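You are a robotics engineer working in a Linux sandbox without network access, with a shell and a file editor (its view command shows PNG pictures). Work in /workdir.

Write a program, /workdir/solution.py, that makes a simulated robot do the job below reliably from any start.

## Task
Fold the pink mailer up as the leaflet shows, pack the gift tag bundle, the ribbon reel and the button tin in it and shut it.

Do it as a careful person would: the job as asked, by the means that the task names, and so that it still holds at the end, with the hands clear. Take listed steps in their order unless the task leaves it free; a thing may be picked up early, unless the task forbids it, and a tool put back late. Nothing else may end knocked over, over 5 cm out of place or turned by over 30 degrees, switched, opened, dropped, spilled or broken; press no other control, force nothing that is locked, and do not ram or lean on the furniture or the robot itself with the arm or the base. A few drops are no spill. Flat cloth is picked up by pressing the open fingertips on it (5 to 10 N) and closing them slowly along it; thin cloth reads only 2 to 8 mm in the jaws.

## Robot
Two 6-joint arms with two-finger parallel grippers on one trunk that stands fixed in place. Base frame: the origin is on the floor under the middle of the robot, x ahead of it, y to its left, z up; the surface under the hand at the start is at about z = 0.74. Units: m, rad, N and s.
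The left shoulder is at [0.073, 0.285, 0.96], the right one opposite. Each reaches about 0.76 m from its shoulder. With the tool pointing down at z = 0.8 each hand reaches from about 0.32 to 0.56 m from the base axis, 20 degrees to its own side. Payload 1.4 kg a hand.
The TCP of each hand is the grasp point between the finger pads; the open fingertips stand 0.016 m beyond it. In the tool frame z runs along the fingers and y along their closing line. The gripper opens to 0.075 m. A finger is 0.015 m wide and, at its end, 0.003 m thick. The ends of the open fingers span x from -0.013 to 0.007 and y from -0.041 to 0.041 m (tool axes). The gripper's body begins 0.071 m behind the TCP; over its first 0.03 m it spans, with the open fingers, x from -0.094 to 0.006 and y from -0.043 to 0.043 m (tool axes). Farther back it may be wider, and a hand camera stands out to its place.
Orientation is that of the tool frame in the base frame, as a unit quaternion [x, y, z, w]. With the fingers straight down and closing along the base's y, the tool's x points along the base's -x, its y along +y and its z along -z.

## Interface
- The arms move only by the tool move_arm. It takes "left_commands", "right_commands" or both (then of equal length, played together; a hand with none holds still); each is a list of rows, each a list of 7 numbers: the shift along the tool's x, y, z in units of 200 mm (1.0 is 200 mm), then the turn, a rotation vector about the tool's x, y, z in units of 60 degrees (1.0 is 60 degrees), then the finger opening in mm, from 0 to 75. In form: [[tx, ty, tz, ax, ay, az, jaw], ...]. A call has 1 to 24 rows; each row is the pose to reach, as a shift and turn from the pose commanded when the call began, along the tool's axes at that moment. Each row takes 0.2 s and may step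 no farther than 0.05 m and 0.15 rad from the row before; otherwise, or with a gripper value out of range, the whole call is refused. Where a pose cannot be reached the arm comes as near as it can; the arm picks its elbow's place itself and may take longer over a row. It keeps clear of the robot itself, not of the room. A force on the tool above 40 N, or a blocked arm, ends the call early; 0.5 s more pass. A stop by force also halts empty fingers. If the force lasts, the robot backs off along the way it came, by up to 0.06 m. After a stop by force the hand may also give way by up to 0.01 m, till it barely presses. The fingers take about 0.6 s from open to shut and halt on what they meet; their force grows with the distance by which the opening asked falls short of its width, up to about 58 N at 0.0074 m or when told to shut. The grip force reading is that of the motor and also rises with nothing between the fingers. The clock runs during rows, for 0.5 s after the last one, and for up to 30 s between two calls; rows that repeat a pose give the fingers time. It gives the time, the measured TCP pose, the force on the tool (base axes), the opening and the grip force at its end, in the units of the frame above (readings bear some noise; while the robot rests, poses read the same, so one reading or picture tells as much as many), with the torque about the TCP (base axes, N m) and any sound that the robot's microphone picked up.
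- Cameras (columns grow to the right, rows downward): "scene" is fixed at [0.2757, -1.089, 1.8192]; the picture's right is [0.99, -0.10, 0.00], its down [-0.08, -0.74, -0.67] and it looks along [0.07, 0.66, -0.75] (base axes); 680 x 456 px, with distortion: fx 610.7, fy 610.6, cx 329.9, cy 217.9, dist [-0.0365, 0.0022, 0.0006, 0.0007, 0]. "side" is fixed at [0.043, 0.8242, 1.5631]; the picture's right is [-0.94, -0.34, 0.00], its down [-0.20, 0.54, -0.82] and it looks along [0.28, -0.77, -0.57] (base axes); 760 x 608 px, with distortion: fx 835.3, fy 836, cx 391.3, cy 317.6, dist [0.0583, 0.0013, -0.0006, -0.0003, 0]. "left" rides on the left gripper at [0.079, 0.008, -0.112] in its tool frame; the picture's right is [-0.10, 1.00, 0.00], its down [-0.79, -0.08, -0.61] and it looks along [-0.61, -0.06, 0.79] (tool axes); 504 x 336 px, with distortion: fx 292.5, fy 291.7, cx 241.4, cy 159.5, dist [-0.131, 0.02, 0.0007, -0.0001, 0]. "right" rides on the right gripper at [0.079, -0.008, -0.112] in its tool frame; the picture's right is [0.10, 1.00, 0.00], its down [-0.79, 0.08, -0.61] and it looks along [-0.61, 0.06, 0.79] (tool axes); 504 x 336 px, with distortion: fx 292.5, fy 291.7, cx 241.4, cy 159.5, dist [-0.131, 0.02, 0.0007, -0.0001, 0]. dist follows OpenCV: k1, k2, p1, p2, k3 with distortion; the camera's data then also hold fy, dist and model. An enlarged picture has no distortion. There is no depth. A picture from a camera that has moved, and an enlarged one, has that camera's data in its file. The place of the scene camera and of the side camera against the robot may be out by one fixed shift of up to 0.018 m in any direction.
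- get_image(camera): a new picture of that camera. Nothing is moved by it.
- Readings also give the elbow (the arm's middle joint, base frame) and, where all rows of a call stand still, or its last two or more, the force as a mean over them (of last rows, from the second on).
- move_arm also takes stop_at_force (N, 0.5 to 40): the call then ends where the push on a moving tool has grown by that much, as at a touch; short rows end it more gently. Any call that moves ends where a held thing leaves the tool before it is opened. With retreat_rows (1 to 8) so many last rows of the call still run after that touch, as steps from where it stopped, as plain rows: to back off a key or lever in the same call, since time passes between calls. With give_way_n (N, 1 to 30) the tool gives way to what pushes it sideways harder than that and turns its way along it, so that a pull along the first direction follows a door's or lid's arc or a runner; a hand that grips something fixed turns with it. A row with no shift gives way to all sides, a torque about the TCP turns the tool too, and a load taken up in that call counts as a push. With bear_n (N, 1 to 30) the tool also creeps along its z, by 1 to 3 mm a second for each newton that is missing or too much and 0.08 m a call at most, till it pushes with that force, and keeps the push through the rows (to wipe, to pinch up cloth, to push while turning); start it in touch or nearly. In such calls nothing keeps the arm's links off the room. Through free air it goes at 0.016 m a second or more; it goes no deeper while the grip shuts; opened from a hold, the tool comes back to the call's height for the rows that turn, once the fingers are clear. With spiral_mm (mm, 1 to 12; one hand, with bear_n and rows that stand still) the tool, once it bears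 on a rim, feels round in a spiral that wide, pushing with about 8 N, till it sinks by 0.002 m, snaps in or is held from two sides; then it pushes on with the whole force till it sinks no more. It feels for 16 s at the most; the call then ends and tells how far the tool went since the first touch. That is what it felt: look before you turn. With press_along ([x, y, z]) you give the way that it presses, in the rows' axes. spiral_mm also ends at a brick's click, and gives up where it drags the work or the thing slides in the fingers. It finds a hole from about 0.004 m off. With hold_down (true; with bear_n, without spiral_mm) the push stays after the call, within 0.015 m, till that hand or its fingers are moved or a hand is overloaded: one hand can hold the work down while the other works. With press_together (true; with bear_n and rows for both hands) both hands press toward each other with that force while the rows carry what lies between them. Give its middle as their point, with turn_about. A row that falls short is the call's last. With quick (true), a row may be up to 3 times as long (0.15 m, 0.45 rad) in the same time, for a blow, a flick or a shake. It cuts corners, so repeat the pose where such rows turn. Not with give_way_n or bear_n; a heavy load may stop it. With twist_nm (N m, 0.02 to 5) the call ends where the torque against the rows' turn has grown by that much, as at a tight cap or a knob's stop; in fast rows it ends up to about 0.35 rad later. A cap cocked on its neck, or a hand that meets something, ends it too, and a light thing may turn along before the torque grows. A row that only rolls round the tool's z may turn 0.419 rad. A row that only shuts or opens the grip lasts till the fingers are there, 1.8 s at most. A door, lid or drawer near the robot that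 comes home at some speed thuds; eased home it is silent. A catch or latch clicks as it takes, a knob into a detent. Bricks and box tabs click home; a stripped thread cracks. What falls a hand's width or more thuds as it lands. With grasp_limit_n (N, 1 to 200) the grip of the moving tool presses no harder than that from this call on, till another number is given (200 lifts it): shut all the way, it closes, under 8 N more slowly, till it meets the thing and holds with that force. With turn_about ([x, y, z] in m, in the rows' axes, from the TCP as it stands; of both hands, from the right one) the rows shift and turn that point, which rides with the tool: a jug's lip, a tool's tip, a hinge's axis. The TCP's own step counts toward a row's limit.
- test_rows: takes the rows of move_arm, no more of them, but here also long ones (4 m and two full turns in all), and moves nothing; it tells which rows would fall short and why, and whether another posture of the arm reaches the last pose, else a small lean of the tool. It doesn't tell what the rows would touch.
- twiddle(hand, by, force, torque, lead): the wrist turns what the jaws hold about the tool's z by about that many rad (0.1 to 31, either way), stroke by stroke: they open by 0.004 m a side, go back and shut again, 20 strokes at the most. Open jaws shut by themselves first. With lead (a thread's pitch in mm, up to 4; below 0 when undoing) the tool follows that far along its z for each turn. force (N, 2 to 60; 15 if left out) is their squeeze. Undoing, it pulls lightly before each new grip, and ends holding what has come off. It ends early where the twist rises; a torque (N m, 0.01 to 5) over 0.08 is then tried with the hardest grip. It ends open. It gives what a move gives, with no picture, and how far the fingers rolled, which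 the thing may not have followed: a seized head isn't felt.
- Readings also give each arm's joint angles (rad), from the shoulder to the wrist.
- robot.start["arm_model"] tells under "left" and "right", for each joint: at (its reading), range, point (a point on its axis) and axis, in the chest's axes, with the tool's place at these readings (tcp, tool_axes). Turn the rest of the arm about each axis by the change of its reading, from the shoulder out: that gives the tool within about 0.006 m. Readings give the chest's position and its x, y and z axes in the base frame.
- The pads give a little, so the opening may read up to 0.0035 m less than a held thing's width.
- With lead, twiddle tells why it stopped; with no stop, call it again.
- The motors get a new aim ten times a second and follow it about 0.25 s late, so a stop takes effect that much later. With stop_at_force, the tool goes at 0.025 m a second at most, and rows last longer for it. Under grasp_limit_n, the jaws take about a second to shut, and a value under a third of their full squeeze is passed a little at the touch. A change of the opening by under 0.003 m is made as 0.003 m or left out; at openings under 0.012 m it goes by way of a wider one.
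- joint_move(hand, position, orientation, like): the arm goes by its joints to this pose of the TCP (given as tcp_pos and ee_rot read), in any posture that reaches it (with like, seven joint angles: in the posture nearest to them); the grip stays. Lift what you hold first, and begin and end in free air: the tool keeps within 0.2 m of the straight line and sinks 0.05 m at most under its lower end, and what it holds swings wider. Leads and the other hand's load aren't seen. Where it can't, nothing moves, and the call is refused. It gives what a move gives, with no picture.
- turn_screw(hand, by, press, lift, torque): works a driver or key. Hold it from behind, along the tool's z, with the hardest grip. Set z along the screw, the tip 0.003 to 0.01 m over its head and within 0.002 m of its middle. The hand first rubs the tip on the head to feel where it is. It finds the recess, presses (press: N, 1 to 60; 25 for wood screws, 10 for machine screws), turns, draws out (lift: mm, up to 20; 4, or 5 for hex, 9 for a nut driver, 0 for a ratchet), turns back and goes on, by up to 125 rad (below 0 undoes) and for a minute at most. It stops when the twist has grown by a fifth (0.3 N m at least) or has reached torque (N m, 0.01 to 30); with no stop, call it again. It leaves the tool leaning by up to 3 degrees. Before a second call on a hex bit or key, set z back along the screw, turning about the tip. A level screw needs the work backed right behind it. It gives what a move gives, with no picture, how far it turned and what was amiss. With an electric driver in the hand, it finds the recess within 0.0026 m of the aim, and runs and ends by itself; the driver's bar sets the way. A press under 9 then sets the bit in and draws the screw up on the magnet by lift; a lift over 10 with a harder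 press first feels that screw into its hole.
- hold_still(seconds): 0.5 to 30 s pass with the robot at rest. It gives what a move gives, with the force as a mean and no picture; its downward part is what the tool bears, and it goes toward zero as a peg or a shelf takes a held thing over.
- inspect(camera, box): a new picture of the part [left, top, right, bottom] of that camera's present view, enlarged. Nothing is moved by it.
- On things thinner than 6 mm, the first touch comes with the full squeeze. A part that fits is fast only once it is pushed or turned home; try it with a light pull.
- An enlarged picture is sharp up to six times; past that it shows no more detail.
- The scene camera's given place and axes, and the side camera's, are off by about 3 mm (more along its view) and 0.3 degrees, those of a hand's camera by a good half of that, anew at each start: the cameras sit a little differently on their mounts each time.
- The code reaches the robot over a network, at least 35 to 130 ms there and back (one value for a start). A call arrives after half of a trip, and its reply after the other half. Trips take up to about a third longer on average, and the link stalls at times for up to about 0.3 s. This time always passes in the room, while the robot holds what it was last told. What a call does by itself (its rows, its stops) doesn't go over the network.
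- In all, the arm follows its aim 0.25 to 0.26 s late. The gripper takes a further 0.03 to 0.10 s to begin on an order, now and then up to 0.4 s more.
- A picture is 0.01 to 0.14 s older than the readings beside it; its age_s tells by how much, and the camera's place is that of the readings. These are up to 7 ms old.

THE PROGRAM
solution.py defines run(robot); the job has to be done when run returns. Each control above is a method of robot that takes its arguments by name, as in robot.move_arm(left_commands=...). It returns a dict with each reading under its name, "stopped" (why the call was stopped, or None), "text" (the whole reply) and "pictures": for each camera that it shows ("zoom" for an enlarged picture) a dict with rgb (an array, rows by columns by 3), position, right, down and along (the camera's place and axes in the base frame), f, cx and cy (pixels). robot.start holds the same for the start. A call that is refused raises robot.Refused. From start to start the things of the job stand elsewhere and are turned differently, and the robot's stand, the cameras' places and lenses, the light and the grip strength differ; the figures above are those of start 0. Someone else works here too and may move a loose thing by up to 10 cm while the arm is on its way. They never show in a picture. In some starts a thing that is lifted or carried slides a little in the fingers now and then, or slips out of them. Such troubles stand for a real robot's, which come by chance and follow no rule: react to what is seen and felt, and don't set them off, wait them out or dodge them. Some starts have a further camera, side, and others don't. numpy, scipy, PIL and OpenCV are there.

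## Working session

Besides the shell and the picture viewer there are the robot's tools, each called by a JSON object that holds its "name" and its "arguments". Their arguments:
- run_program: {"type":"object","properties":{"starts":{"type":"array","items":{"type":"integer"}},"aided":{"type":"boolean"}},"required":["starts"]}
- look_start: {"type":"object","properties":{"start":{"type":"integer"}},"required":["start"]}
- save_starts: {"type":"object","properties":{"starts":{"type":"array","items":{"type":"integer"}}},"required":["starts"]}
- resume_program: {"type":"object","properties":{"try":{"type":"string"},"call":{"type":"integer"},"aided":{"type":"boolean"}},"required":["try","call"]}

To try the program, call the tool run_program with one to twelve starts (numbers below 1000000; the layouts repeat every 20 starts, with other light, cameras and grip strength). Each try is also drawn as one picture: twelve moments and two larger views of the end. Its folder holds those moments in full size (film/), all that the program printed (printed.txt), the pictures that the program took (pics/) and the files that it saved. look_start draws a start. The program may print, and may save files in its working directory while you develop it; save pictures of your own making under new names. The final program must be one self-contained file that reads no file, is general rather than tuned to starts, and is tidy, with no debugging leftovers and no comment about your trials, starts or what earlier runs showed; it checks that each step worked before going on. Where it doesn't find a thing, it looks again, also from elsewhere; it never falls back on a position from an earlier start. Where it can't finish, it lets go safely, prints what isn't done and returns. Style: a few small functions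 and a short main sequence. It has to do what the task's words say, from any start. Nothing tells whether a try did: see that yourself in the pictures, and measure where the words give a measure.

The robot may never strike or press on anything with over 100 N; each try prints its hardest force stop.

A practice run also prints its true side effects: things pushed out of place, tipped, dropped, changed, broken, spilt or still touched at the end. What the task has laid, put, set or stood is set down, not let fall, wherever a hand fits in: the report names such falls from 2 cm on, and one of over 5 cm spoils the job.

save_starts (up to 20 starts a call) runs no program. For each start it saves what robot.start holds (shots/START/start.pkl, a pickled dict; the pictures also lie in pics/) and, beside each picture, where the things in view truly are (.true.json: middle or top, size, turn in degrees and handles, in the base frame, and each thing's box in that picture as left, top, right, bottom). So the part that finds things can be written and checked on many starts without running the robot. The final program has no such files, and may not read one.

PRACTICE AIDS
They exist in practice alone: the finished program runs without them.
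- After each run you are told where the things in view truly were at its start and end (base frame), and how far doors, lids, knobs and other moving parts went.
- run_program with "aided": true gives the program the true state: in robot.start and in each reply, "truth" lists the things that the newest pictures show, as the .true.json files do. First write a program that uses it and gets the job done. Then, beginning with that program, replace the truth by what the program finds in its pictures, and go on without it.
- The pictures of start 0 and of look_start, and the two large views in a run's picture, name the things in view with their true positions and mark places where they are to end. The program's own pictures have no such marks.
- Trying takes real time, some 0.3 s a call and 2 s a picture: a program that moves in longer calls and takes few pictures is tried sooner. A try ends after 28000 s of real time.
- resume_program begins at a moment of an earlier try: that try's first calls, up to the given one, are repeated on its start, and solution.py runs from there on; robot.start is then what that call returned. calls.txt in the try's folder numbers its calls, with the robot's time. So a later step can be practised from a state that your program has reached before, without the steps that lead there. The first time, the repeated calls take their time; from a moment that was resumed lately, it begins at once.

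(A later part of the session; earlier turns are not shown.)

```bash
cd /workdir/dev; cat core.py box.py
```

```text
import re
from contextlib import suppress
import numpy as np
import cv2
from scipy.optimize import least_squares

X, Y, Z = np.eye(3)
SIDES = ('left', 'right')
DOWN = np.diag([-1., 1, -1])


def unit(v):
    v = np.asarray(v, float)
    return v / np.linalg.norm(v)


def expm(v):
    return cv2.Rodrigues(np.asarray(v, float))[0]


def logm(R):
    return cv2.Rodrigues(np.ascontiguousarray(R[:3, :3]))[0].ravel()


def rot(axis, deg):
    return expm(unit(axis) * np.radians(deg))


def pose(p=(0, 0, 0), R=np.eye(3)):
    T = np.eye(4)
    T[:3, :3], T[:3, 3] = R, p
    return T


def inv(T):
    return pose(-T[:3, :3].T @ T[:3, 3], T[:3, :3].T)


def app(T, p):
    return np.asarray(p, float) @ T[:3, :3].T + T[:3, 3]


def about(point, R):
    return pose(point - R @ point, R)


def nudge(x, centre=np.zeros(3)):
    return pose(x[:3]) @ about(centre, expm(x[3:6]))


def blend(A, B, s):
    return pose(A[:3, 3] + s * (B[:3, 3] - A[:3, 3]), A[:3, :3] @ expm(s * logm(inv(A) @ B)))


def gap(A, B):
    return np.linalg.norm(B[:3, 3] - A[:3, 3]), np.linalg.norm(logm(inv(A) @ B))


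def heading(T):
    return np.degrees(logm(T)[2])


def spread(poses, step, turn):
    """Places along a list of poses, counted in poses, that lie at most a step and a turn apart."""
    counts = [max(1, int(np.ceil(max(np.divide(gap(A, B), (step, turn))) - 1e-6))) for A, B in zip(poses, poses[1:])]
    return np.concatenate([i + np.arange(1, n + 1) / n for i, n in enumerate(counts)])


def between(poses, s):
    i = min(int(s), len(poses) - 2)
    return blend(poses[i], poses[i + 1], s - i)


def divide(A, targets, step, turn):
    return [between([A] + targets, s) for s in spread([A] + targets, step, turn)]


def quat_matrix(q):
    q = unit(q)
    return expm(unit(q[:3]) * 2 * np.arccos(np.clip(q[3], -1, 1)))


class Failed(Exception):
    pass


class Halted(Failed):
    pass


JOINTS = [0, 1, 3, 4, 5, 6]
STIFF = np.array([80., 80, 80, 10, 10, 10])
FLEX = np.array([0, 0.04, 0.06, 0.12, 0.12, 0])
BORNE = np.triu(np.ones((4, 4)))[[0, 0, 1, 2, 3, 3]] * [14.4, 9.6, 4.6, 9.3]
TIP = pose([0, 0, 0.016])
MARGIN = np.array([0.08, 0.08, 0.08, 0.15, 0.1, 0.1])


class Arm:
    load = np.zeros(6)

    def __init__(self, start, side):
        m = start['arm_model'][side]
        chest = np.array(start['chest position'])
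        self.side, self.tag, self.sign = side, side[0].upper(), 1 if side == 'left' else -1
        self.rest = np.radians([-10 * self.sign, 50, 90, 40, 90, 0])
        self.zero = np.array(m['at'])[JOINTS]
        self.range = np.array(m['range'])[JOINTS]
        self.points = np.array(m['point'])[JOINTS] + chest
        self.axes = np.array([unit(m['axis'][j]) for j in JOINTS])
        self.home = pose(np.array(m['tcp']) + chest, expm(logm(np.array(m['tool_axes']).T)))
        self.offset, self.seat = np.zeros(6), np.zeros(3)
        self.mount = np.eye(4)
        self.trim = np.zeros((2, 6))
        self.jaw = 1000 * start[side + '_finger_gap']
        self.update(start)
        self.cmd, self.qc = self.read.copy(), self.q.copy()
        self.goal = self.tip()

    def update(self, reply):
        s = self.side
        self.read = pose(reply[s + '_tcp_pos'], quat_matrix(reply[s + '_ee_rot']))
        self.q = np.array(reply[s + '_joint angles'])[JOINTS]
        self.q = (self.q + self.ik(self.read, self.q, limits=False)[0]) / 2
        self.force = np.array(reply[s + '_contact_force'])
        self.width = 1000 * reply[s + '_finger_gap']

    def row(self, T, jaw):
        D = inv(self.cmd) @ T
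        return [float(x) for x in (*D[:3, 3] / 0.2, *logm(D) / np.radians(60), np.clip(jaw, 0, 75))]

    def chain(self, q):
        T, P, A = np.eye(4), [], []
        for p, a, d in zip(self.points, self.axes, q - self.zero):
            P.append(app(T, p))
            A.append(T[:3, :3] @ a)
            T = T @ about(p, expm(a * d))
        return T @ self.home, np.array(P), np.array(A)

    def fk(self, q):
        return self.chain(q)[0]

    def ik(self, T, q, limits=True, tool=np.eye(4), offset=0):
        """Joint angles for a pose; at a joint's end the place is kept and the turn gives."""
        w = np.array([1, 1, 1, .03, .03, .03])
        lo, hi = self.range[:, 0] + MARGIN, self.range[:, 1] - MARGIN
        for _ in range(50):
            C, P, A = self.chain(q + offset)
            C = C @ tool
            e = np.r_[T[:3, 3] - C[:3, 3], logm(T[:3, :3] @ C[:3, :3].T)] * w
            J = np.vstack([np.cross(A, C[:3, 3] - P).T, A.T]) * w[:, None]
            d = np.linalg.solve(J.T @ J + 5e-6 * np.eye(6), J.T @ e)
            if limits:
                J[:, ((q <= lo) & (d < 0)) | ((q >= hi) & (d > 0))] = 0
                d = np.linalg.solve(J.T @ J + 5e-6 * np.eye(6), J.T @ e)
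            if np.abs(d).max() < 2e-4:
                break
            q = q + d * min(1, 0.3 / np.abs(d).max())
            if limits:
                q = np.clip(q, lo, hi)
        return q, (np.linalg.norm(e[:3]), np.linalg.norm(e[3:]) / w[3])

    def weight(self, q):
        """The moment of the arm's own weight on each joint."""
        T, P, A = self.chain(q)
        places = np.array([(P[1] + P[2]) / 2, (P[2] + P[3]) / 2, (P[3] + P[4]) / 2, app(T, [-.044, 0, -.11])])
        d = places - P[:, None]
        return ((A[:, 1:2] * d[..., 0] - A[:, :1] * d[..., 1]) * BORNE).sum(1)

    def bend(self, q):
        return self.offset + FLEX * self.weight(q) / STIFF

    def true(self, q):
        return pose(self.seat) @ self.fk(q + self.bend(q))

    def tip(self, q=None):
        return self.true(self.q if q is None else q) @ TIP

    def solve(self, T, q=None):
        q = self.q if q is None else q
        for _ in range(2):
            q, error = self.ik(pose(-self.seat) @ T, q, tool=TIP, offset=self.bend(q))
        return q, error

    def lag(self, q):
        """How far each joint trails its command, going down and going up; friction grows with the weight borne."""
        width = np.array([0.38, 0.43, 0.4, 1.45, 1.2, 1.05]) + 0.125 * np.abs(self.weight(q)) * [0, 1, 1, 0, 0, 0]
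        return np.radians(np.array([-width, width]) + [0, -0.12, -0.14, 0, 0, 0]) + self.trim

    def plan(self, path, push):
        """Joint commands that carry the fingertip along path despite the joints' friction."""
        out, q, at = [], self.q, self.q.copy()
        for T, F in zip(path, push):
            q, e = self.solve(T, q)
            if e[0] > 0.004 or e[1] > 0.6:
                raise Halted('the %s hand cannot reach %s' % (self.side, T[:3, 3].round(3)))
            s = np.clip((q - at) / np.radians(0.35), -1, 1)
            _, P, A = self.chain(q)
            load = (np.cross(A, T[:3, 3] - self.seat - P) @ F[:3] + A @ F[3:]) / STIFF * 1.12
            lag = self.lag(q)
            at = np.where(np.abs(s) == 1, q, at)
            out.append(q + lag.mean(0) + s * (lag[1] - lag[0]) / 2 + load)
        self.want, self.way, self.load = q, s, F
        return out


class Rig:
    def __init__(self, robot):
        self.robot = robot
        self.arms = [Arm(robot.start, s) for s in SIDES]
        self.clicks = 0

    def play(self, commands, jaws={}, carry=False, **options):
        """Sends joint commands {arm: [q, ...]} of equal length as rows. False: a touch or a slip ended it early."""
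        arms = list(commands)
        todo = [{a: (a.fk(q[i]), jaws[a][i] if a in jaws else a.jaw) for a, q in commands.items()} for i in range(len(commands[arms[0]]))]
        while todo:
            rows, last = [], {a: a.cmd for a in arms}
            for i, aim in enumerate(todo):
                k = max(int(max(np.divide(gap(last[a], aim[a][0]), (0.049, 0.147)))) + 1 for a in arms)
                if len(rows) + k > 24:
                    break
                rows += [(i, {a: (blend(last[a], aim[a][0], (j + 1) / k), aim[a][1]) for a in arms}) for j in range(k)]
                last = {a: aim[a][0] for a in arms}
            reply = self.robot.move_arm(**{a.side + '_commands': [a.row(*r[a]) for _, r in rows] for a in arms}, **options)
            for a in self.arms:
                a.update(reply)
            self.clicks += 'click' in str(reply.get('heard'))
            stop = reply['stopped'] or next((k for k in reply if 'out of reach' in k), None)
            done = min(int(re.search(r'row (\d+)', stop + ' row 99')[1]), len(rows)) if stop else len(rows)
            for a in arms:
                a.cmd, a.jaw = rows[done - 1][1][a]
                a.qc = commands[a][-1]
            todo = todo[rows[done - 1][0] + 1:]
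            if stop:
                for a in arms:
                    a.cmd, a.qc = a.read.copy(), a.q.copy()
                if carry or 'left the tool' not in stop:
                    for a in arms:
                        a.goal, a.load = a.tip(), np.zeros(6)
                    if 'stop_at_force' in options or 'left the tool' in stop:
                        return False
                    raise Halted('a move was cut short')
                if not todo:
                    return self.play({a: q[-1:] for a, q in commands.items()}, **options)
        for a in arms:
            a.qc = commands[a][-1]
        return True

    def move(self, paths, step=0.035, turn=0.12, jaw={}, push={}, free=False, wait=0, **options):
        """Carries each arm's fingertip through its poses; jaw is an opening or one per pose, push a force on the work."""
        paths = {a: [a.goal] + (p if isinstance(p, list) else [p]) for a, p in paths.items()}
        places = {a: spread(p, step, turn) for a, p in paths.items()}
        n = max(map(len, places.values()))
        before, commands, jaws = {a: a.q for a in paths}, {}, {}
        for a, p in paths.items():
            s = np.interp(np.linspace(0, 1, n + 1)[1:], np.linspace(0, 1, len(places[a]) + 1), np.r_[0, places[a]])
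            dense = [between(p, x) for x in s]
            loads = [a.load] + (push[a] if isinstance(push.get(a), list) else [push.get(a, np.zeros(6))] * (len(p) - 1))
            loads = np.array([np.r_[F, np.zeros(6 - len(F))] for F in loads])
            commands[a] = a.plan(dense, np.array([np.interp(s, range(len(p)), F) for F in loads.T]).T)
            j = jaw.get(a, a.jaw)
            jaws[a] = list(np.interp(s, range(len(p)), [a.jaw, *j])) if np.ndim(j) else [j] * n
            commands[a] += commands[a][-1:] * wait
            jaws[a] += jaws[a][-1:] * wait
        for a, p in paths.items():
            a.goal = p[-1]
        ok = self.play(commands, jaws, **options)
        if ok and free:
            for a in paths:
                for j in np.flatnonzero((np.abs(a.way) == 1) & ((a.q - before[a]) * a.way > np.radians(0.3))):
                    k = int(a.way[j] > 0)
                    a.trim[k, j] += 0.15 * np.clip(a.qc[j] - a.q[j] - a.lag(a.q)[k, j], -0.01, 0.01)
        return ok

    def jaws(self, arm, opening, rows=2, **options):
        """Opens or shuts a hand where it stands."""
        self.play({arm: [arm.qc] * rows}, {arm: [opening] * rows}, **options)

    def settle(self, arms, tol=0.0015, tries=3):
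        for _ in range(tries):
            off = [a for a in arms if gap(a.tip(), a.goal)[0] > tol]
            if not off:
                return
            commands = {}
            for a in off:
                T, P, A = a.chain(a.q + a.offset)
                p = a.tip()[:3, 3]
                J = np.cross(A, p - a.seat - P).T
                held, lag = a.qc - a.q, a.lag(a.q)
                e = a.solve(a.goal)[0] - a.q
                w = np.where(np.abs(e) > np.radians(0.2), 1, 0.05) * np.array([1, .6, .6, 1.5, 2, 0])
                e = w * np.linalg.solve(J @ (J * w).T + 1e-4 * np.eye(3), a.goal[:3, 3] - p).dot(J)
                e *= min(1, 0.025 / np.abs(e).max())
                s = np.sign(e) * (np.abs(e) > np.radians(0.08))
                lead = np.where(s > 0, np.maximum(lag[1], held), np.minimum(lag[0], held))
                aim = np.where(s != 0, a.q + 0.75 * e + lead, a.q + 0.7 * held)
                commands[a] = [aim - 0.25 * s * np.abs(lead - held), aim]
            self.play(commands)


def project(cam, P):
    V = (np.asarray(P, float) - cam['position']) @ np.array([cam['right'], cam['down'], cam['along']]).T
    x, y = V[..., 0] / V[..., 2], V[..., 1] / V[..., 2]
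    if 'dist' in cam:
        k1, k2, p1, p2, k3 = cam['dist']
        r = x * x + y * y
        g = 1 + k1 * r + k2 * r * r + k3 * r ** 3
        x, y = x * g + 2 * p1 * x * y + p2 * (r + 2 * x * x), y * g + p1 * (r + 2 * y * y) + 2 * p2 * x * y
    return np.stack([cam['f'] * x + cam['cx'], cam.get('fy', cam['f']) * y + cam['cy']], -1)


def mirrored(half):
    return half + [(u, -v) for u, v in half[::-1]]


CARD = 0.003
PANELS = {
    'base': (None, (51.3, 0), (-1, 0), mirrored([(-51.3, 93.2), (51.3, 93.2)])),
    'front': ('base', (-51.3, 0), (-1, 0), mirrored([(-94.2, 0), (-95.6, 5.3), (-99.4, 9.1), (-104.7, 10.5), (-104.7, 91), (-51.3, 91)])[:-1]),
    'back': ('base', (51.3, 0), (1, 0), mirrored([(51.3, 91), (104.7, 91)])),
    'lid': ('back', (104.7, 0), (1, 0), mirrored([(104.7, 83), (205, 83)])),
    'flap': ('lid', (204, 0), (1, 0), mirrored([(204, 78), (230, 78), (241, 75), (249, 67), (252, 56)]))}
for tag, s in (('L', 1), ('R', -1)):
    ear = [(102.2, 90), (100.5, 112.7), (86, 138), (57.3, 138), (54.3, 134.3), (54.3, 90)]
    for name, parent, hinge, outline in (
            ('front ear', 'front', 90, [(-u, v) for u, v in ear]),
            ('back ear', 'back', 90, ear),
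            ('outer', 'base', 93.2, [(-53.2, 93.2), (-53.2, 146.3), (53.2, 146.3), (53.2, 93.2)]),
            ('top', 'outer' + tag, 146.3, [(-49, 146.3), (-49, 153.3), (49, 153.3), (49, 146.3)]),
            ('inner', 'top' + tag, 153.3, [(-49, 153.3), (-46, 204.7), (46, 204.7), (49, 153.3)]),
            ('wing', 'lid', 82, [(108.7, 82), (111, 94.3), (119, 105), (133.8, 116.5), (150, 125.8), (183.5, 125.8), (198, 82)])):
        PANELS[name + tag] = (parent, (0, s * hinge), (0, s), [(u, s * v) for u, v in outline])


def frames(angles):
    """Where each panel lies in the mailer's frame for these hinge angles (degrees); the base's own is its tilt off the table."""
    F = {}
    for name, (parent, hinge, out, _) in PANELS.items():
        F[name] = F.get(parent, np.eye(4)) @ about(np.r_[hinge, 1.5] / 1000, rot(np.cross([*out, 0], Z), angles.get(name, 0)))
    return F
```

```bash
cd /workdir/dev; cat job.py
```

```text
def turned(arm, yaw=0, ahead=0, inward=0):
    """Fingers down, the wide side turned by yaw from ahead to the other arm, then pointing ahead and to the other arm."""
    return rot(-Y, ahead) @ rot(X, -arm.sign * inward) @ rot(Z, -arm.sign * yaw) @ DOWN


def polar(r, deg):
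    return r * np.array([np.cos(np.radians(deg)), np.sin(np.radians(deg))])


def lifted(T, z):
    return pose(z * Z) @ T


class Bench:
    """The mailer's place and folds, and the basic moves on it. Places are in mm in the mailer's frame, v toward the arm's own side."""

    def __init__(self, robot):
        self.rig = Rig(robot)
        self.eyes = Eyes(self.rig)
        self.left, self.right = self.rig.arms
        self.angles, self.seen = dict.fromkeys(PANELS, 0.0), dict.fromkeys(PANELS, 0.0)
        self.free = [name for name in PANELS if not name.startswith(('base', 'top'))]
        self.holder = None

    def at(self, arm, p, yaw=0, ahead=0, inward=0, finger=0):
        """The tool pose that has the fingertips' middle, or a point so many mm along the jaws from it, at p."""
        mirror = np.array([1, arm.sign, 1]) / 1000
        return self.B @ pose(mirror * p, turned(arm, yaw, ahead, inward)) @ pose(-mirror * Y * finger)

    def spot(self, arm, panel, p, **angles):
        """Where a place on the flat blank comes to lie, and the way its panel faces."""
        mirror = np.array([1, arm.sign, 1]) / 1000
        T = frames({**self.angles, **angles})[panel]
        return app(T, mirror * p) / mirror, self.B[:3, :3] @ T[:3, 2]

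    def grip(self, arm, panel, p, way, face, **angles):
        """The tool pose with the fingers along a panel's two faces, their tips at its flat place p and pointing this way."""
        z = np.r_[polar(1, way) * [1, arm.sign], 0]
        y = -face * arm.sign * Z
        return self.B @ frames({**self.angles, **angles})[panel] @ pose(np.array([p[0], p[1] * arm.sign, 1.5]) / 1000, np.c_[np.cross(y, z), y, z])

    def on_front(self, arm, **angles):
        return self.grip(arm, 'front', (-76, 42), -38, -1, **angles)

    def wrench(self, T, force, p):
        """The load at the fingertips of the pose T when the tool pushes with force (mailer's axes) through the point p."""
        F = self.B[:3, :3] @ force
        return np.r_[F, np.cross(app(self.B, np.divide(p, 1000)) - T[:3, 3], F)]

    def other(self, arm):
        return self.left if arm is self.right else self.right

    def stand_by(self, *arms, off=205):
        """Takes free hands beside the mailer, where their cameras see it."""
        poses = {a: self.at(a, (-20, off, 125), 65, 5, 28) for a in arms}
        self.rig.move({a: pose(X * (np.clip(T[0, 3], 0.3, 0.47) - T[0, 3])) @ T for a, T in poses.items()}, jaw={a: 60 for a in arms}, free=True)

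    def look(self, **loose):
        """Measures the mailer's place and folds; loose tells by how many degrees a hinge may have moved."""
        if self.holder:
            self.follow()
        self.B, self.angles = self.eyes.measure(self.B, self.angles, self.seen, {**dict.fromkeys(self.free, 2), **loose})
        self.seen = dict(self.angles)
        if self.holder:
            self.held = inv(self.B) @ self.holder.tip()

    def back_off(self, arm):
        """Takes all load off a hand, opens it a little and lifts it."""
        self.rig.move({arm: arm.tip()})
        self.rig.move({arm: arm.goal}, jaw={arm: max(arm.width + 8, 20)}, wait=2, grasp_limit_n=200)
        self.rig.move({arm: [lifted(arm.goal, z) for z in (0.02, 0.08) if arm.goal[2, 3] + z < 0.97] or arm.goal}, step=0.02)

    def until(self, done, act, trouble, aim={}, tries=3):
        """Acts until the result is there. After a move that was cut short, the hands back off and it looks how far the folds got toward their aim."""
        for _ in range(tries):
            if done():
                return
            try:
                act()
            except Halted:
                self.holder = None
                for arm in self.rig.arms:
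                    self.back_off(arm)
                self.stand_by(*self.rig.arms)
                self.angles.update(aim)
                self.look(**dict.fromkeys(aim, 20))
        if not done():
            raise Failed(trouble)

    def follow(self):
        """Notes how the mailer has moved with the hand that holds it."""
        T = self.holder.tip()
        R = rot(Z, heading(T @ inv(self.held)))
        self.B = pose(np.r_[(T[:3, 3] - R @ self.held[:3, 3])[:2], TABLE], R)

    def pinch(self, arm, grip, hinges):
        """Takes a panel by its faces. grip gives the pose that holds it, the pose to shut from, the way out and the opening."""
        for _ in range(3):
            T, around, out, width = grip()
            self.rig.move({arm: [pose(out * d) @ around for d in (0.085, 0.045)]}, jaw={arm: width}, free=True)
            self.rig.move({arm: around}, step=0.012)
            self.rig.move({arm: T}, jaw={arm: 0}, step=0.003, wait=3, grasp_limit_n=200)
            if 1 < arm.width < 5:
                return
            self.release(arm, out)
            self.stand_by(arm)
            self.look(**hinges)
        raise Failed('the fingers do not get hold of the card')

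    def release(self, arm, out):
        self.rig.move({arm: arm.goal}, jaw={arm: 22}, wait=1)
        self.rig.move({arm: [pose(out * d) @ arm.goal for d in (0.04, 0.08)]}, step=0.02)

    def slide(self, arm, B):
        """Slides the mailer over the table by a pinched wall."""
        self.rig.move({arm: [T @ inv(self.B) @ arm.goal for T in divide(self.B, [B], 0.02, 0.1)]})
        self.B = B

    def hold(self, arm, forward=0, turn=0):
        """Has this hand hold the mailer by its front wall, turned so before the robot, and the other stand by."""
        if self.holder is not arm:
            if heading(self.B) * arm.sign < -25:
                self.hold(self.other(arm))
            self.let_go()
            self.look(front=8, back=8)
            self.pinch(arm, lambda: (self.on_front(arm), self.on_front(arm), Z, 26), {'front': 15})
            self.angles['front'] = 90
            self.rig.move({arm: self.on_front(arm)})
        elif abs(heading(self.B) - turn) < 8:
            return
        self.slide(arm, pose([self.station + forward, 0, TABLE], rot(Z, turn)))
        self.rig.move({arm: arm.goal}, push={arm: -3 * Z})
        self.holder, self.held = arm, inv(self.B) @ arm.goal
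        self.stand_by(self.other(arm))
        self.look(back=8)

    def let_go(self):
        if self.holder:
            self.follow()
            arm, self.holder = self.holder, None
            self.release(arm, unit(Z - arm.goal[:3, 2]))
            self.stand_by(arm)

    def stroke(self, arm, path, forces=None, **options):
        """Pushes along a path with these forces while the other hand bears the opposite load."""
        forces = [np.zeros(3)] * len(path) if forces is None else list(forces)
        T = self.holder.goal
        back = [np.r_[-F - 3 * Z, -np.cross(P[:3, 3] - T[:3, 3], F) * Z] for P, F in zip(path, forces)]
        self.rig.move({arm: list(path), self.holder: [T] * len(path)}, push={arm: forces, self.holder: back}, **options)


class Walls(Bench):
    """From the flat blank to upright front and back walls."""

    def drag(self, target):
        """Slides the flat blank over the table under two fingertips."""
        def spots(T, z):
            return {a: easy(a, app(T, [0.02, 0.125 * a.sign, z]), -65 * a.sign, 4) for a in rig.arms}
        rig = self.rig
        press = {a: -4 * Z for a in rig.arms}
        rig.move(spots(self.B, 0.05), jaw={a: 0 for a in rig.arms}, free=True)
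        self.look()
        rig.move(spots(self.B, 0.03))
        rig.move(spots(self.B, 0.003), step=0.01)
        rig.move(spots(self.B, 0.003), push=press)
        steps = [spots(T, 0.003) for T in divide(self.B, [target], 0.015, 0.1)]
        way = {a: unit((steps[-1][a] - a.goal)[:3, 3] + 1e-6) for a in rig.arms}
        rig.move({a: [s[a] for s in steps] for a in rig.arms}, push={a: press[a] + 1.5 * way[a] for a in rig.arms})
        p = [a.tip()[:3, 3] for a in rig.arms]
        rig.move({a: [lifted(a.tip(), z) for z in (0.005, 0.07)] for a in rig.arms}, jaw={a: 40 for a in rig.arms})
        v = unit((p[0] - p[1]) * [1, 1, 0])
        self.B = pose(np.r_[(p[0] + p[1])[:2] / 2, TABLE], np.c_[np.cross(v, Z), v, Z]) @ pose([-0.02, 0, 0])
        self.stand_by(*rig.arms)
        self.look()

    def lay(self, turn):
        """Has the flat blank lie before the robot, turned so, and short of the leaflet."""
        def placed():
            off = (self.B - target)[:2, 3]
            return abs(off[1]) < 0.025 and -slack < off[0] < 0.01 and abs(heading(self.B) - turn) < 7
        reach = max((np.array(panel[3]) @ rot(Z, turn)[0, :2]).max() for panel in PANELS.values()) / 1000
        target = pose([min(self.foot - reach - 0.016, self.station + 0.005), 0, TABLE], rot(Z, turn))
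        slack = np.interp(self.foot, (0.6, 0.66), (0.008, 0.02))
        try:
            self.until(placed, lambda: self.drag(target), 'the blank does not slide into place', tries=4)
        except Failed:
            if gap(self.B, target)[0] > 0.04:
                raise

    def flip_front(self):
        """Starts the first fold: one fingertip presses on the base, the other takes the front wall's edge and swings it up."""
        def place(z, tilt, width=72):
            return self.at(arm, (-39, v, z), 90, -tilt, 0, width / 2)

        def press(T):
            return self.wrench(T, -17 * Z, (-39, -v, 0))
        rig, arm, v = self.rig, self.right, -55 if self.foot < 0.63 else 45
        self.lay(np.interp(self.foot, (0.56, 0.6), (-28, -4)))
        self.stand_by(self.left, off=330 if v < 0 else 205)
        rig.move({arm: [place(80, -4), place(30, -4)]}, jaw={arm: 72}, free=True)
        self.look()
        rig.move({arm: [place(30, -4), place(16, -4)]})
        rig.settle([arm])
        rig.move({arm: place(2, -4)}, step=0.006)
        rig.move({arm: arm.goal}, push={arm: press(arm.goal)})
        rig.jaws(arm, 0, grasp_limit_n=9)
        path = [place(2, tilt, 62) for tilt in (-2, *range(0, 31, 3))]
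        rig.move({arm: path}, push={arm: [press(T) for T in path]}, wait=2, grasp_limit_n=13)
        rig.jaws(arm, arm.width + 8, 1)
        rig.move({arm: [arm.goal, arm.goal @ pose([0, 0, -0.03]), place(80, 15, 66)]}, step=0.02, grasp_limit_n=200)
        self.stand_by(arm)
        self.angles['front'] = max(self.angles['front'], 10)
        self.look(front=10)

    def raise_base(self, top=75):
        """Starts the back crease: with the back wall pinned, the base is swung up by the front wall's raised edge."""
        def place(u, z):
            return self.at(arm, (u, 25, z), 90, np.interp(self.B[0, 3] + u / 1000, (0.165, 0.21, 0.27), (-17, -6, 10)), 30)

        def pin(z):
            return self.at(other, (90, 40, z), 90, np.interp(self.B[0, 3] + z / 2000, (0.42, 0.52), (0, 20)), 30)

        def behind(back, front=27):
            edge = np.array([51.3, 1.5]) + polar(102.6, 180 - back) + polar(53.4, 180 - back - front) + polar(4.5, 270 - back - front)
            return place(*(edge - polar(12, 180 - max(back + front, 73))))
        rig, (other, arm) = self.rig, self.rig.arms
        self.lay(np.interp(self.foot, (0.6, 0.65), (20, -2)))
        rig.move({other: [pin(100), pin(35)]}, jaw={other: 0}, free=True)
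        rig.move({other: pin(5)}, step=0.006)
        rig.move({other: pin(5)}, push={other: -15 * Z})
        rig.move({arm: [place(-120, 80), place(-116, 25)]}, jaw={arm: 0}, free=True)
        rig.move({arm: place(-113, 5)}, step=0.008)
        angles = np.linspace(0, top, 11)
        arc = [behind(a) for a in angles]
        rig.move({arm: arc}, push={arm: [self.B[:3, 0] * f for f in np.interp(angles, (0, 15, 75), (1, 2, 3))]}, step=0.01, wait=8)
        rig.move({arm: [pose(self.B[:3, 0] * -0.012) @ T for T in arc[:3:-1]] + [self.at(arm, (-75, 70, 150), 90, 5, 35)]}, step=0.02)
        rig.move({other: [pin(z) for z in (5, 20, 120)]}, step=0.02)
        self.angles.update(back=38, base=38)
        self.stand_by(other, arm)
        self.look(base=20, back=20, front=8)

    def bend(self, arm, pose_at, start, top, brace):
        """Turns a pinched wall from start to top and back to its new rest; the base bears on the table at brace."""
        def load(a, rest):
            moment = 0.0075 * max(0, min(a - rest, 0.32 * a + 10))
            return self.wrench(pose_at(a), -moment / 0.103 * Z, brace) + self.wrench(pose_at(a), -1.5 * Z, np.multiply(brace, [-1, 1, 1]))
        up, down = np.linspace(start, top, 12)[1:], np.linspace(top, 90, 6)[1:]
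        loads = [load(a, 20) for a in up]
        self.rig.move({arm: [pose_at(a) for a in up]}, push={arm: loads}, wait=10)
        with suppress(Halted):
            self.rig.move({arm: arm.goal}, push={arm: loads[-1] - np.r_[3 * Z, 0, 0, 0]})
        self.rig.robot.hold_still(seconds=15)
        self.rig.move({arm: [pose_at(a) for a in down]}, push={arm: [load(a, 90) for a in down]})

    def fold_front(self):
        """Takes the front wall while the base stands up, lays the base down and folds the wall well past upright."""
        def grip():
            rest = self.angles['front']
            front = max(rest, 78 - self.angles['base'])
            T, mid = self.on_front(arm, front=front), self.on_front(arm, front=(front + 3 * rest) / 4)
            return T, pose(mid[:3, 3], T[:3, :3]), unit(Z - 0.45 * self.B[:3, 0]), 26 + (front - rest) / 2
        arm = self.right
        self.pinch(arm, grip, {'base': 15, 'back': 15, 'front': 15})
        base, start = self.angles['base'], self.B
        front, path = max(self.angles['front'], 78 - base), []
        for s in np.linspace(0, 1, 8)[1:]:
            self.B = blend(start, pose([min(self.station - 0.03, self.foot - 0.195), 0.01, TABLE], rot(Z, -22)), s ** 2)
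            path.append(self.on_front(arm, front=front + s * (90 - front), base=(1 - s) * base))
        self.rig.move({arm: path}, step=0.02)
        self.angles.update({'base': 0, 'front': 90, 'back': 32, 'front earL': -26, 'front earR': -26})
        self.bend(arm, lambda a: self.on_front(arm, front=a), 90, 156, (51, -40, 0))
        self.slide(arm, pose([min(self.station - 0.015, self.foot - 0.18), -0.02, TABLE], rot(Z, 17)))
        self.holder, self.held = arm, inv(self.B) @ arm.goal
        self.stand_by(self.left)
        self.look(back=10, front=4, **{'front earL': 5, 'front earR': 5})

    def fold_back(self):
        """Folds the back wall well past upright by its left ear."""
        def pose_at(back, ear=None):
            ear = np.interp(back, (35, 90, 130, 158), (22, 3, -12, -36)) if ear is None else ear
            return self.grip(arm, 'back earL', (80, 112), -126, 1, **{'back': back, 'back earL': ear})

        def grip():
            T, mid = pose_at(self.angles['back']), pose_at(self.angles['back'], 5)
            return T, pose(mid[:3, 3], T[:3, :3]), unit(-mid[:3, 2] + 0.15 * Z), 28
        arm = self.left
        self.pinch(arm, grip, {'back': 15, 'back earL': 15})
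        self.let_go()
        self.bend(arm, pose_at, self.angles['back'], 158, (-51, 90, 0))
        self.release(arm, -arm.goal[:3, 2])
        self.angles.update({'front': 90, 'back': 87, 'back earL': -10, 'back earR': -20})
        self.stand_by(arm)
        self.look(back=10, front=8, **{'back earL': 10, 'back earR': 10})

    def fold_walls(self):
        def past(hinge, angle):
            return lambda: self.angles[hinge] > angle
        self.until(past('front', 9), self.flip_front, 'the front wall does not come off the table', {'front': 20}, 6)
        self.until(past('back', 15), self.raise_base, 'the back crease does not give', {'back': 38, 'base': 38})
        self.until(past('front', 65), self.fold_front, 'the front wall does not stay up', {'front': 88, 'back': 30, 'base': 0})
        self.until(past('back', 65), self.fold_back, 'the back wall does not stay up', {'back': 87, 'back earL': -10})


class Tray(Walls):
    """The ears and the double side walls."""

    # The inner fingertip's v and z, the tool's lean inward and ahead, the opening, and the push inward and down.
    LIFT = np.array([(186, 30, 45, 14, 0, 0.5, -1), (170, 56, 43, 16, 10, 0.8, -0.8)])
    OVER = np.array([(136, 83, 40, 20, 35, 1, -0.3), (110, 90, 37, 24, 48, 1.3, 0), (88, 90, 35, 28, 55, 2, 0.3), (73, 85, 34, 30, 55, 2.3, 1.8),
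                     (61, 72, 33, 30, 55, 1, 2), (58, 49, 28, 30, 52, 0, 2.5), (55, 30, 12, 30, 46, 0, 2.5)])
    TUCK = np.array([(55, 13, -3, 30, 41, 0, 2), (64, 10, -3, 30, 32, 0, 0), (75, 10, 1, 30, 20, 0, -0.5), (84.7, 11, 4, 30, 10, 0, -0.5)])

    def fold_ear(self, arm, wall, top=162):
        def behind(angle, out=0, up=0):
            p, way = self.spot(arm, ear, (62 if wall == 'back' else -62, 123 + out, -4), **{ear: angle})
            return self.at(arm, p + up * Z, -62, np.interp(angle, (0, 90, 155), (np.interp(self.foot, (0.56, 0.62), (-2, -14)), 18, 35) if wall == 'back' else (30, 12, -10)), 31), way
        rig, ear = self.rig, wall + ' ear' + arm.tag
        rest = self.angles[ear]
        self.follow()
        rig.move({arm: self.at(arm, (-25, 190, 95), -62, 12, 31)}, jaw={arm: 0}, free=True)
        rig.move({arm: [behind(rest - 18, *more)[0] for more in ((45, 45), (20, 15), (0, 0))]}, step=0.02)
        angles = (*np.arange(rest, top, 9), top)
        path, ways = zip(*[behind(a) for a in angles])
        self.stroke(arm, path, [w * np.interp(a - rest, (0, 20, 150), (0, 0.3, 0.7)) for a, w in zip(angles, ways)], step=0.006)
        self.follow()
        arm.goal = behind(top)[0]
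        rig.settle([arm], 0.002)
        rig.robot.hold_still(seconds=3)
        self.stroke(arm, [behind(a)[0] for a in (135, 115, 95, 78)] + [behind(60, 25, 25)[0]], step=0.012)
        self.angles[ear] = 88

    def fold_ears(self):
        def fold():
            self.hold(other)
            for wall in ('front', 'back'):
                if self.angles[wall + ' ear' + arm.tag] < 65:
                    self.fold_ear(arm, wall)
            self.rig.move({arm: self.at(arm, (-20, 195, 110), -40, 10, 31)}, free=True)
            self.stand_by(arm)
            self.look(back=12, **dict.fromkeys(ears, 25))
        for arm, other in (self.rig.arms, self.rig.arms[::-1]):
            ears = ['front ear' + arm.tag, 'back ear' + arm.tag]
            self.until(lambda: min(self.angles[e] for e in ears) >= 65, fold, 'an ear does not stay in', dict.fromkeys(ears, 88))

    def right_back(self, arm):
        """Pushes the back wall upright by the lid's wing."""
        def behind(back, out=0):
            return self.at(arm, self.spot(arm, 'lid', (135, 100 + out, -5), back=back)[0], 0, np.interp(back, (50, 100), (0, 8)), 58)
        rest = self.angles['back']
        self.rig.move({arm: [behind(95, 85), behind(rest - 10, 55), behind(rest - 10)]}, jaw={arm: 0}, step=0.02)
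        self.rig.move({arm: [behind(a) for a in np.linspace(rest, 97, 4)]}, step=0.01, wait=5)
        self.rig.move({arm: [behind(72), behind(72, 60), behind(100, 85)]}, step=0.02)
        self.angles['back'] = 86
        self.stand_by(arm)
        self.look(back=10)

    def roll(self, arm, keys):
        path = [self.at(arm, (-6, v, z), 0, ahead, inward, -width / 2) for v, z, inward, ahead, width, _, _ in keys]
        self.stroke(arm, path, [self.B[:3, :3] @ [0, -arm.sign * k[5], -k[6]] for k in keys], step=0.007, jaw={arm: [k[4] for k in keys]})

    def lock_tab(self, arm):
        """Squeezes a rolled wall's two halves together and rubs the inner one down into its slot."""
        rig = self.rig
        self.roll(arm, self.TUCK)
        rig.move({arm: arm.goal}, jaw={arm: 0}, wait=2)
        if arm.width < 12:
            rig.move({arm: self.at(arm, (-6, 89.7, 9), 0, 30)}, wait=4, grasp_limit_n=6)
            rig.move({arm: arm.goal}, push={arm: -11 * Z}, wait=5)
            rig.move({arm: arm.goal})
        rig.move({arm: arm.goal}, jaw={arm: 24}, wait=1, grasp_limit_n=200)

    def get_under(self, arm):
        """Slips a fingertip under a flat side wall while the other hand tips the mailer up."""
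        def tip(v, z, u=-28):
            return self.at(arm, (u, v, z), 0, 12, 45)
        rig, other, level = self.rig, self.holder, self.holder.goal
        tipped = [self.B @ frames({'base': a})['base'] @ inv(self.B) @ level for a in (7, 14, 21)]
        rig.move({other: tipped, arm: [tip(240, 70), tip(232, 25)]}, jaw={arm: 0}, step=0.02)
        rig.move({arm: [tip(222, 8), tip(190, 8)]}, step=0.008)
        rig.move({other: tipped[1::-1] + [level], arm: tip(187, 14, -15)}, push={other: -3 * Z}, step=0.008)

    def fold_side(self, arm):
        """Rolls a side wall up and over the ears and presses its tab home."""
        rig, clicks, hinges = self.rig, self.rig.clicks, [name + arm.tag for name in ('outer', 'top', 'inner')]
        if self.angles['back'] < 83:
            self.right_back(arm)
        if self.angles[hinges[0]] < 25:
            self.get_under(arm)
            self.roll(arm, [*self.LIFT, *self.OVER])
        else:
            rig.move({arm: self.at(arm, (-6, 185, 105), 0, 20, 40)}, jaw={arm: 35}, free=True)
            self.roll(arm, [(150, 55, 40, 20, 35, 0, 0), (115, 70, 37, 24, 48, 1, 0), (85, 74, 35, 28, 55, 1.5, 0.5), *self.OVER[-3:]])
        for _ in range(3):
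            if rig.clicks == clicks:
                self.lock_tab(arm)
        rig.move({arm: [lifted(arm.goal, z) for z in (0.05, 0.085)]}, step=0.02)
        self.angles.update(dict.fromkeys(hinges, 90 if rig.clicks > clicks else 55), back=90)
        self.angles.update({name + arm.tag: 90 for name in ('front ear', 'back ear')})
        if rig.clicks > clicks:
            self.seat_tab(arm)
        self.stand_by(arm)
        self.look(back=4, **dict(zip(hinges, (15, 10, 10))))

    def seat_tab(self, arm):
        def over(z):
            return self.at(arm, (0, 85.5, z), 80, 14, 22)
        rig = self.rig
        self.follow()
        rig.move({arm: [over(95), over(72)]}, jaw={arm: 0}, free=True)
        rig.settle([arm])
        rig.move({arm: over(59)}, step=0.005)
        rig.move({arm: over(57)}, push={arm: -12 * Z}, wait=3)
        rig.move({arm: [over(z) for z in (57, 70, 110)]}, step=0.02)

    def fold_sides(self):
        def fold():
            self.hold(other)
            self.fold_side(arm)
        for arm, other in (self.rig.arms[::-1], self.rig.arms):
            clicks, parts = self.rig.clicks, [name + arm.tag for name in ('outer', 'top', 'inner', 'front ear', 'back ear')]
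            self.until(lambda: self.rig.clicks > clicks and self.angles[parts[0]] > 75, fold,
                       'the %s side wall does not lock' % arm.side, dict.fromkeys(parts[:3], 75))
            self.angles.update(dict.fromkeys(parts, 90))
            self.free = [name for name in self.free if name not in parts]


class Lid(Tray):
    """The wings, the tuck flap and the lid."""

    def start_wing(self, arm, top=104):
        def pose_at(angle):
            return self.grip(arm, wing, (160, 106), -130, 1, **{wing: angle})

        def grip():
            T = pose_at(self.angles[wing])
            return T, T, -T[:3, 2], 26
        wing = 'wing' + arm.tag
        self.pinch(arm, grip, {wing: 20, 'lid': 6})
        self.rig.move({arm: [pose_at(a) for a in np.linspace(self.angles[wing], top, 9)[1:]]}, wait=4)
        self.rig.move({arm: [pose_at(a) for a in (80, 0.55 * top)]})
        self.release(arm, -arm.goal[:3, 2])
        self.angles[wing] = 0.55 * top

    def fold_wing(self, arm, top=162):
        def behind(angle, out=0):
            p, way = self.spot(arm, wing, (153, 114 + out, -3.5), **{wing: angle, 'lid': self.angles['lid'] + np.interp(angle, (100, 150), (0, -5))})
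            return self.at(arm, p, 70, np.interp(angle, (0, 90, 160), (-6, 20, 35)), 50), way
        rig, wing = self.rig, 'wing' + arm.tag
        if self.angles[wing] < 40:
            self.start_wing(arm)
        rest = self.angles[wing]
        self.follow()
        rig.move({arm: [behind(a, out)[0] for a, out in ((rest - 15, 55), (rest - 25, 25), (rest - 22, 0))]}, jaw={arm: 0}, step=0.02)
        angles = (*np.arange(rest, top, 9), top)
        path, ways = zip(*[behind(a) for a in angles])
        self.stroke(arm, path, [w * np.interp(a, (rest, 100), (0.5, 3)) for a, w in zip(angles, ways)], step=0.006)
        rig.robot.hold_still(seconds=2)
        self.stroke(arm, [behind(a)[0] for a in (135, 115, 95, 78)] + [behind(50, 35)[0]], step=0.012)
        self.angles[wing] = 90
        self.stand_by(arm)
        self.look(lid=4, **{wing: 15})

    def fold_wings(self):
        def fold():
            self.hold(other, 0.02)
            self.fold_wing(arm)
        for arm, other in (self.rig.arms, self.rig.arms[::-1]):
            self.until(lambda: self.angles['wing' + arm.tag] > 83, fold, 'a wing does not stay in', {'wing' + arm.tag: 90})

    def start_flap(self, arm):
        def pose_at(lid, flap):
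            return self.grip(arm, 'flap', (226, 40), -142, 1, lid=lid, flap=flap)

        def grip():
            T = pose_at(self.angles['lid'], self.angles['flap'])
            return T, T, unit(Z - T[:3, 2]), 26
        self.rig.move({arm: self.at(arm, (10, 160, 200), 70, 10, 45)}, free=True)
        self.pinch(arm, grip, {'lid': 8, 'flap': 20})
        self.stroke(arm, [pose_at(-18 * s, 96 * s) for s in np.linspace(0, 1, 9)[1:]], [self.B[:3, 0] * f for f in np.linspace(1, 3, 8)], wait=10)
        self.stroke(arm, [pose_at(-9, 75), pose_at(0, 55)])
        self.release(arm, -arm.goal[:3, 2])
        self.angles.update(lid=0, flap=50)

    def astride(self, arm, lid, flap, lean=0, r=36, lift=1, behind=0):
        """The pose and opening with one finger behind the lid and the other's tip on the flap's outside."""
        F = frames({**self.angles, 'lid': lid, 'flap': flap})
        R = F['lid'][:3, :3] @ rot(Y, lean)
        tip = app(F['flap'], np.array([204 + r, 25 * arm.sign, -lift]) / 1000)
        width = (app(inv(F['lid']), tip)[2] + behind / 1000) / R[:, 2].dot(F['lid'][:3, 2])
        return self.B @ pose(tip - R[:, 2] * width / 2, R @ rot(Y, 90) @ turned(arm, 90, 0, 30)), 1000 * width

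    def fold_flap(self, arm):
        """Rolls the tuck flap in and keeps it so between the fingers."""
        self.start_flap(arm)
        self.follow()
        rest, lid = self.angles['flap'] + 4, self.angles['lid'] - 2
        T, width = self.astride(arm, lid, rest, 0, 39, 12, 6)
        self.rig.move({arm: [lifted(T, 0.04), T]}, jaw={arm: width + 4}, step=0.02)
        angles = np.linspace(rest, 132, 9)
        path, widths = zip(*[self.astride(arm, lid + np.interp(a, (rest, rest + 10, 90), (0, 5, 6)), a, 0, np.interp(a, (90, 120), (39, 36)),
                                          np.interp(a, (60, 110), (4, 1)), np.interp(a, (90, 120), (6, 1))) for a in angles])
        self.stroke(arm, path, [-Z * np.interp(a, (rest, 95, 132), (1, 4, 3)) for a in angles], step=0.006, jaw={arm: widths})
        self.angles.update(lid=6, flap=134)

    def on_lid(self, arm, lid, ahead, width):
        """The pose with one fingertip on the lid and the other finger in front."""
        tip = self.spot(arm, 'lid', (170, 25, -1), lid=lid)[0]
        return self.at(arm, tip - rot(-Y, ahead) @ X * width / 2, 90, ahead, 30)

    def lower_lid(self, arm):
        """Swings the lid down between the fingers, lets the flap in behind the front wall and presses it home."""
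        rig = self.rig
        path, widths = zip(*[self.astride(arm, a, 130, max(0, a - 40)) for a in (12, 18, 26, 34, 42, 50)])
        rig.move({arm: list(path)}, jaw={arm: widths}, push={arm: [self.wrench(T, -2.5 * Z, (-51, 25 * arm.sign, 0)) for T in path]}, step=0.01)
        self.B = self.B @ pose([-0.012, 0, 0])
        self.angles.update(lid=45, flap=140)
        self.look(lid=10, flap=10)
        keys = np.array([(60, 38, 31), (72, 28, 33), (75, 14, 46), (83, 10, 58), (92, 10, 58)])
        rig.move({arm: [self.on_lid(arm, *k) for k in keys]}, jaw={arm: keys[:, 2]}, push={arm: -4.5 * Z}, step=0.005)
        rig.move({arm: arm.goal}, push={arm: -12 * Z}, wait=4)
        rig.move({arm: [lifted(arm.goal, z) for z in (0, 0.015, 0.09)]}, step=0.015)
        self.angles.update(lid=90, flap=90, wingL=90, wingR=90)

    def shut(self):
        self.fold_flap(self.right)
        self.let_go()
        self.lower_lid(self.right)
        self.stand_by(self.right)
        self.look(lid=25)
        if self.angles['lid'] < 84:
            raise Failed('the lid does not stay shut')
```

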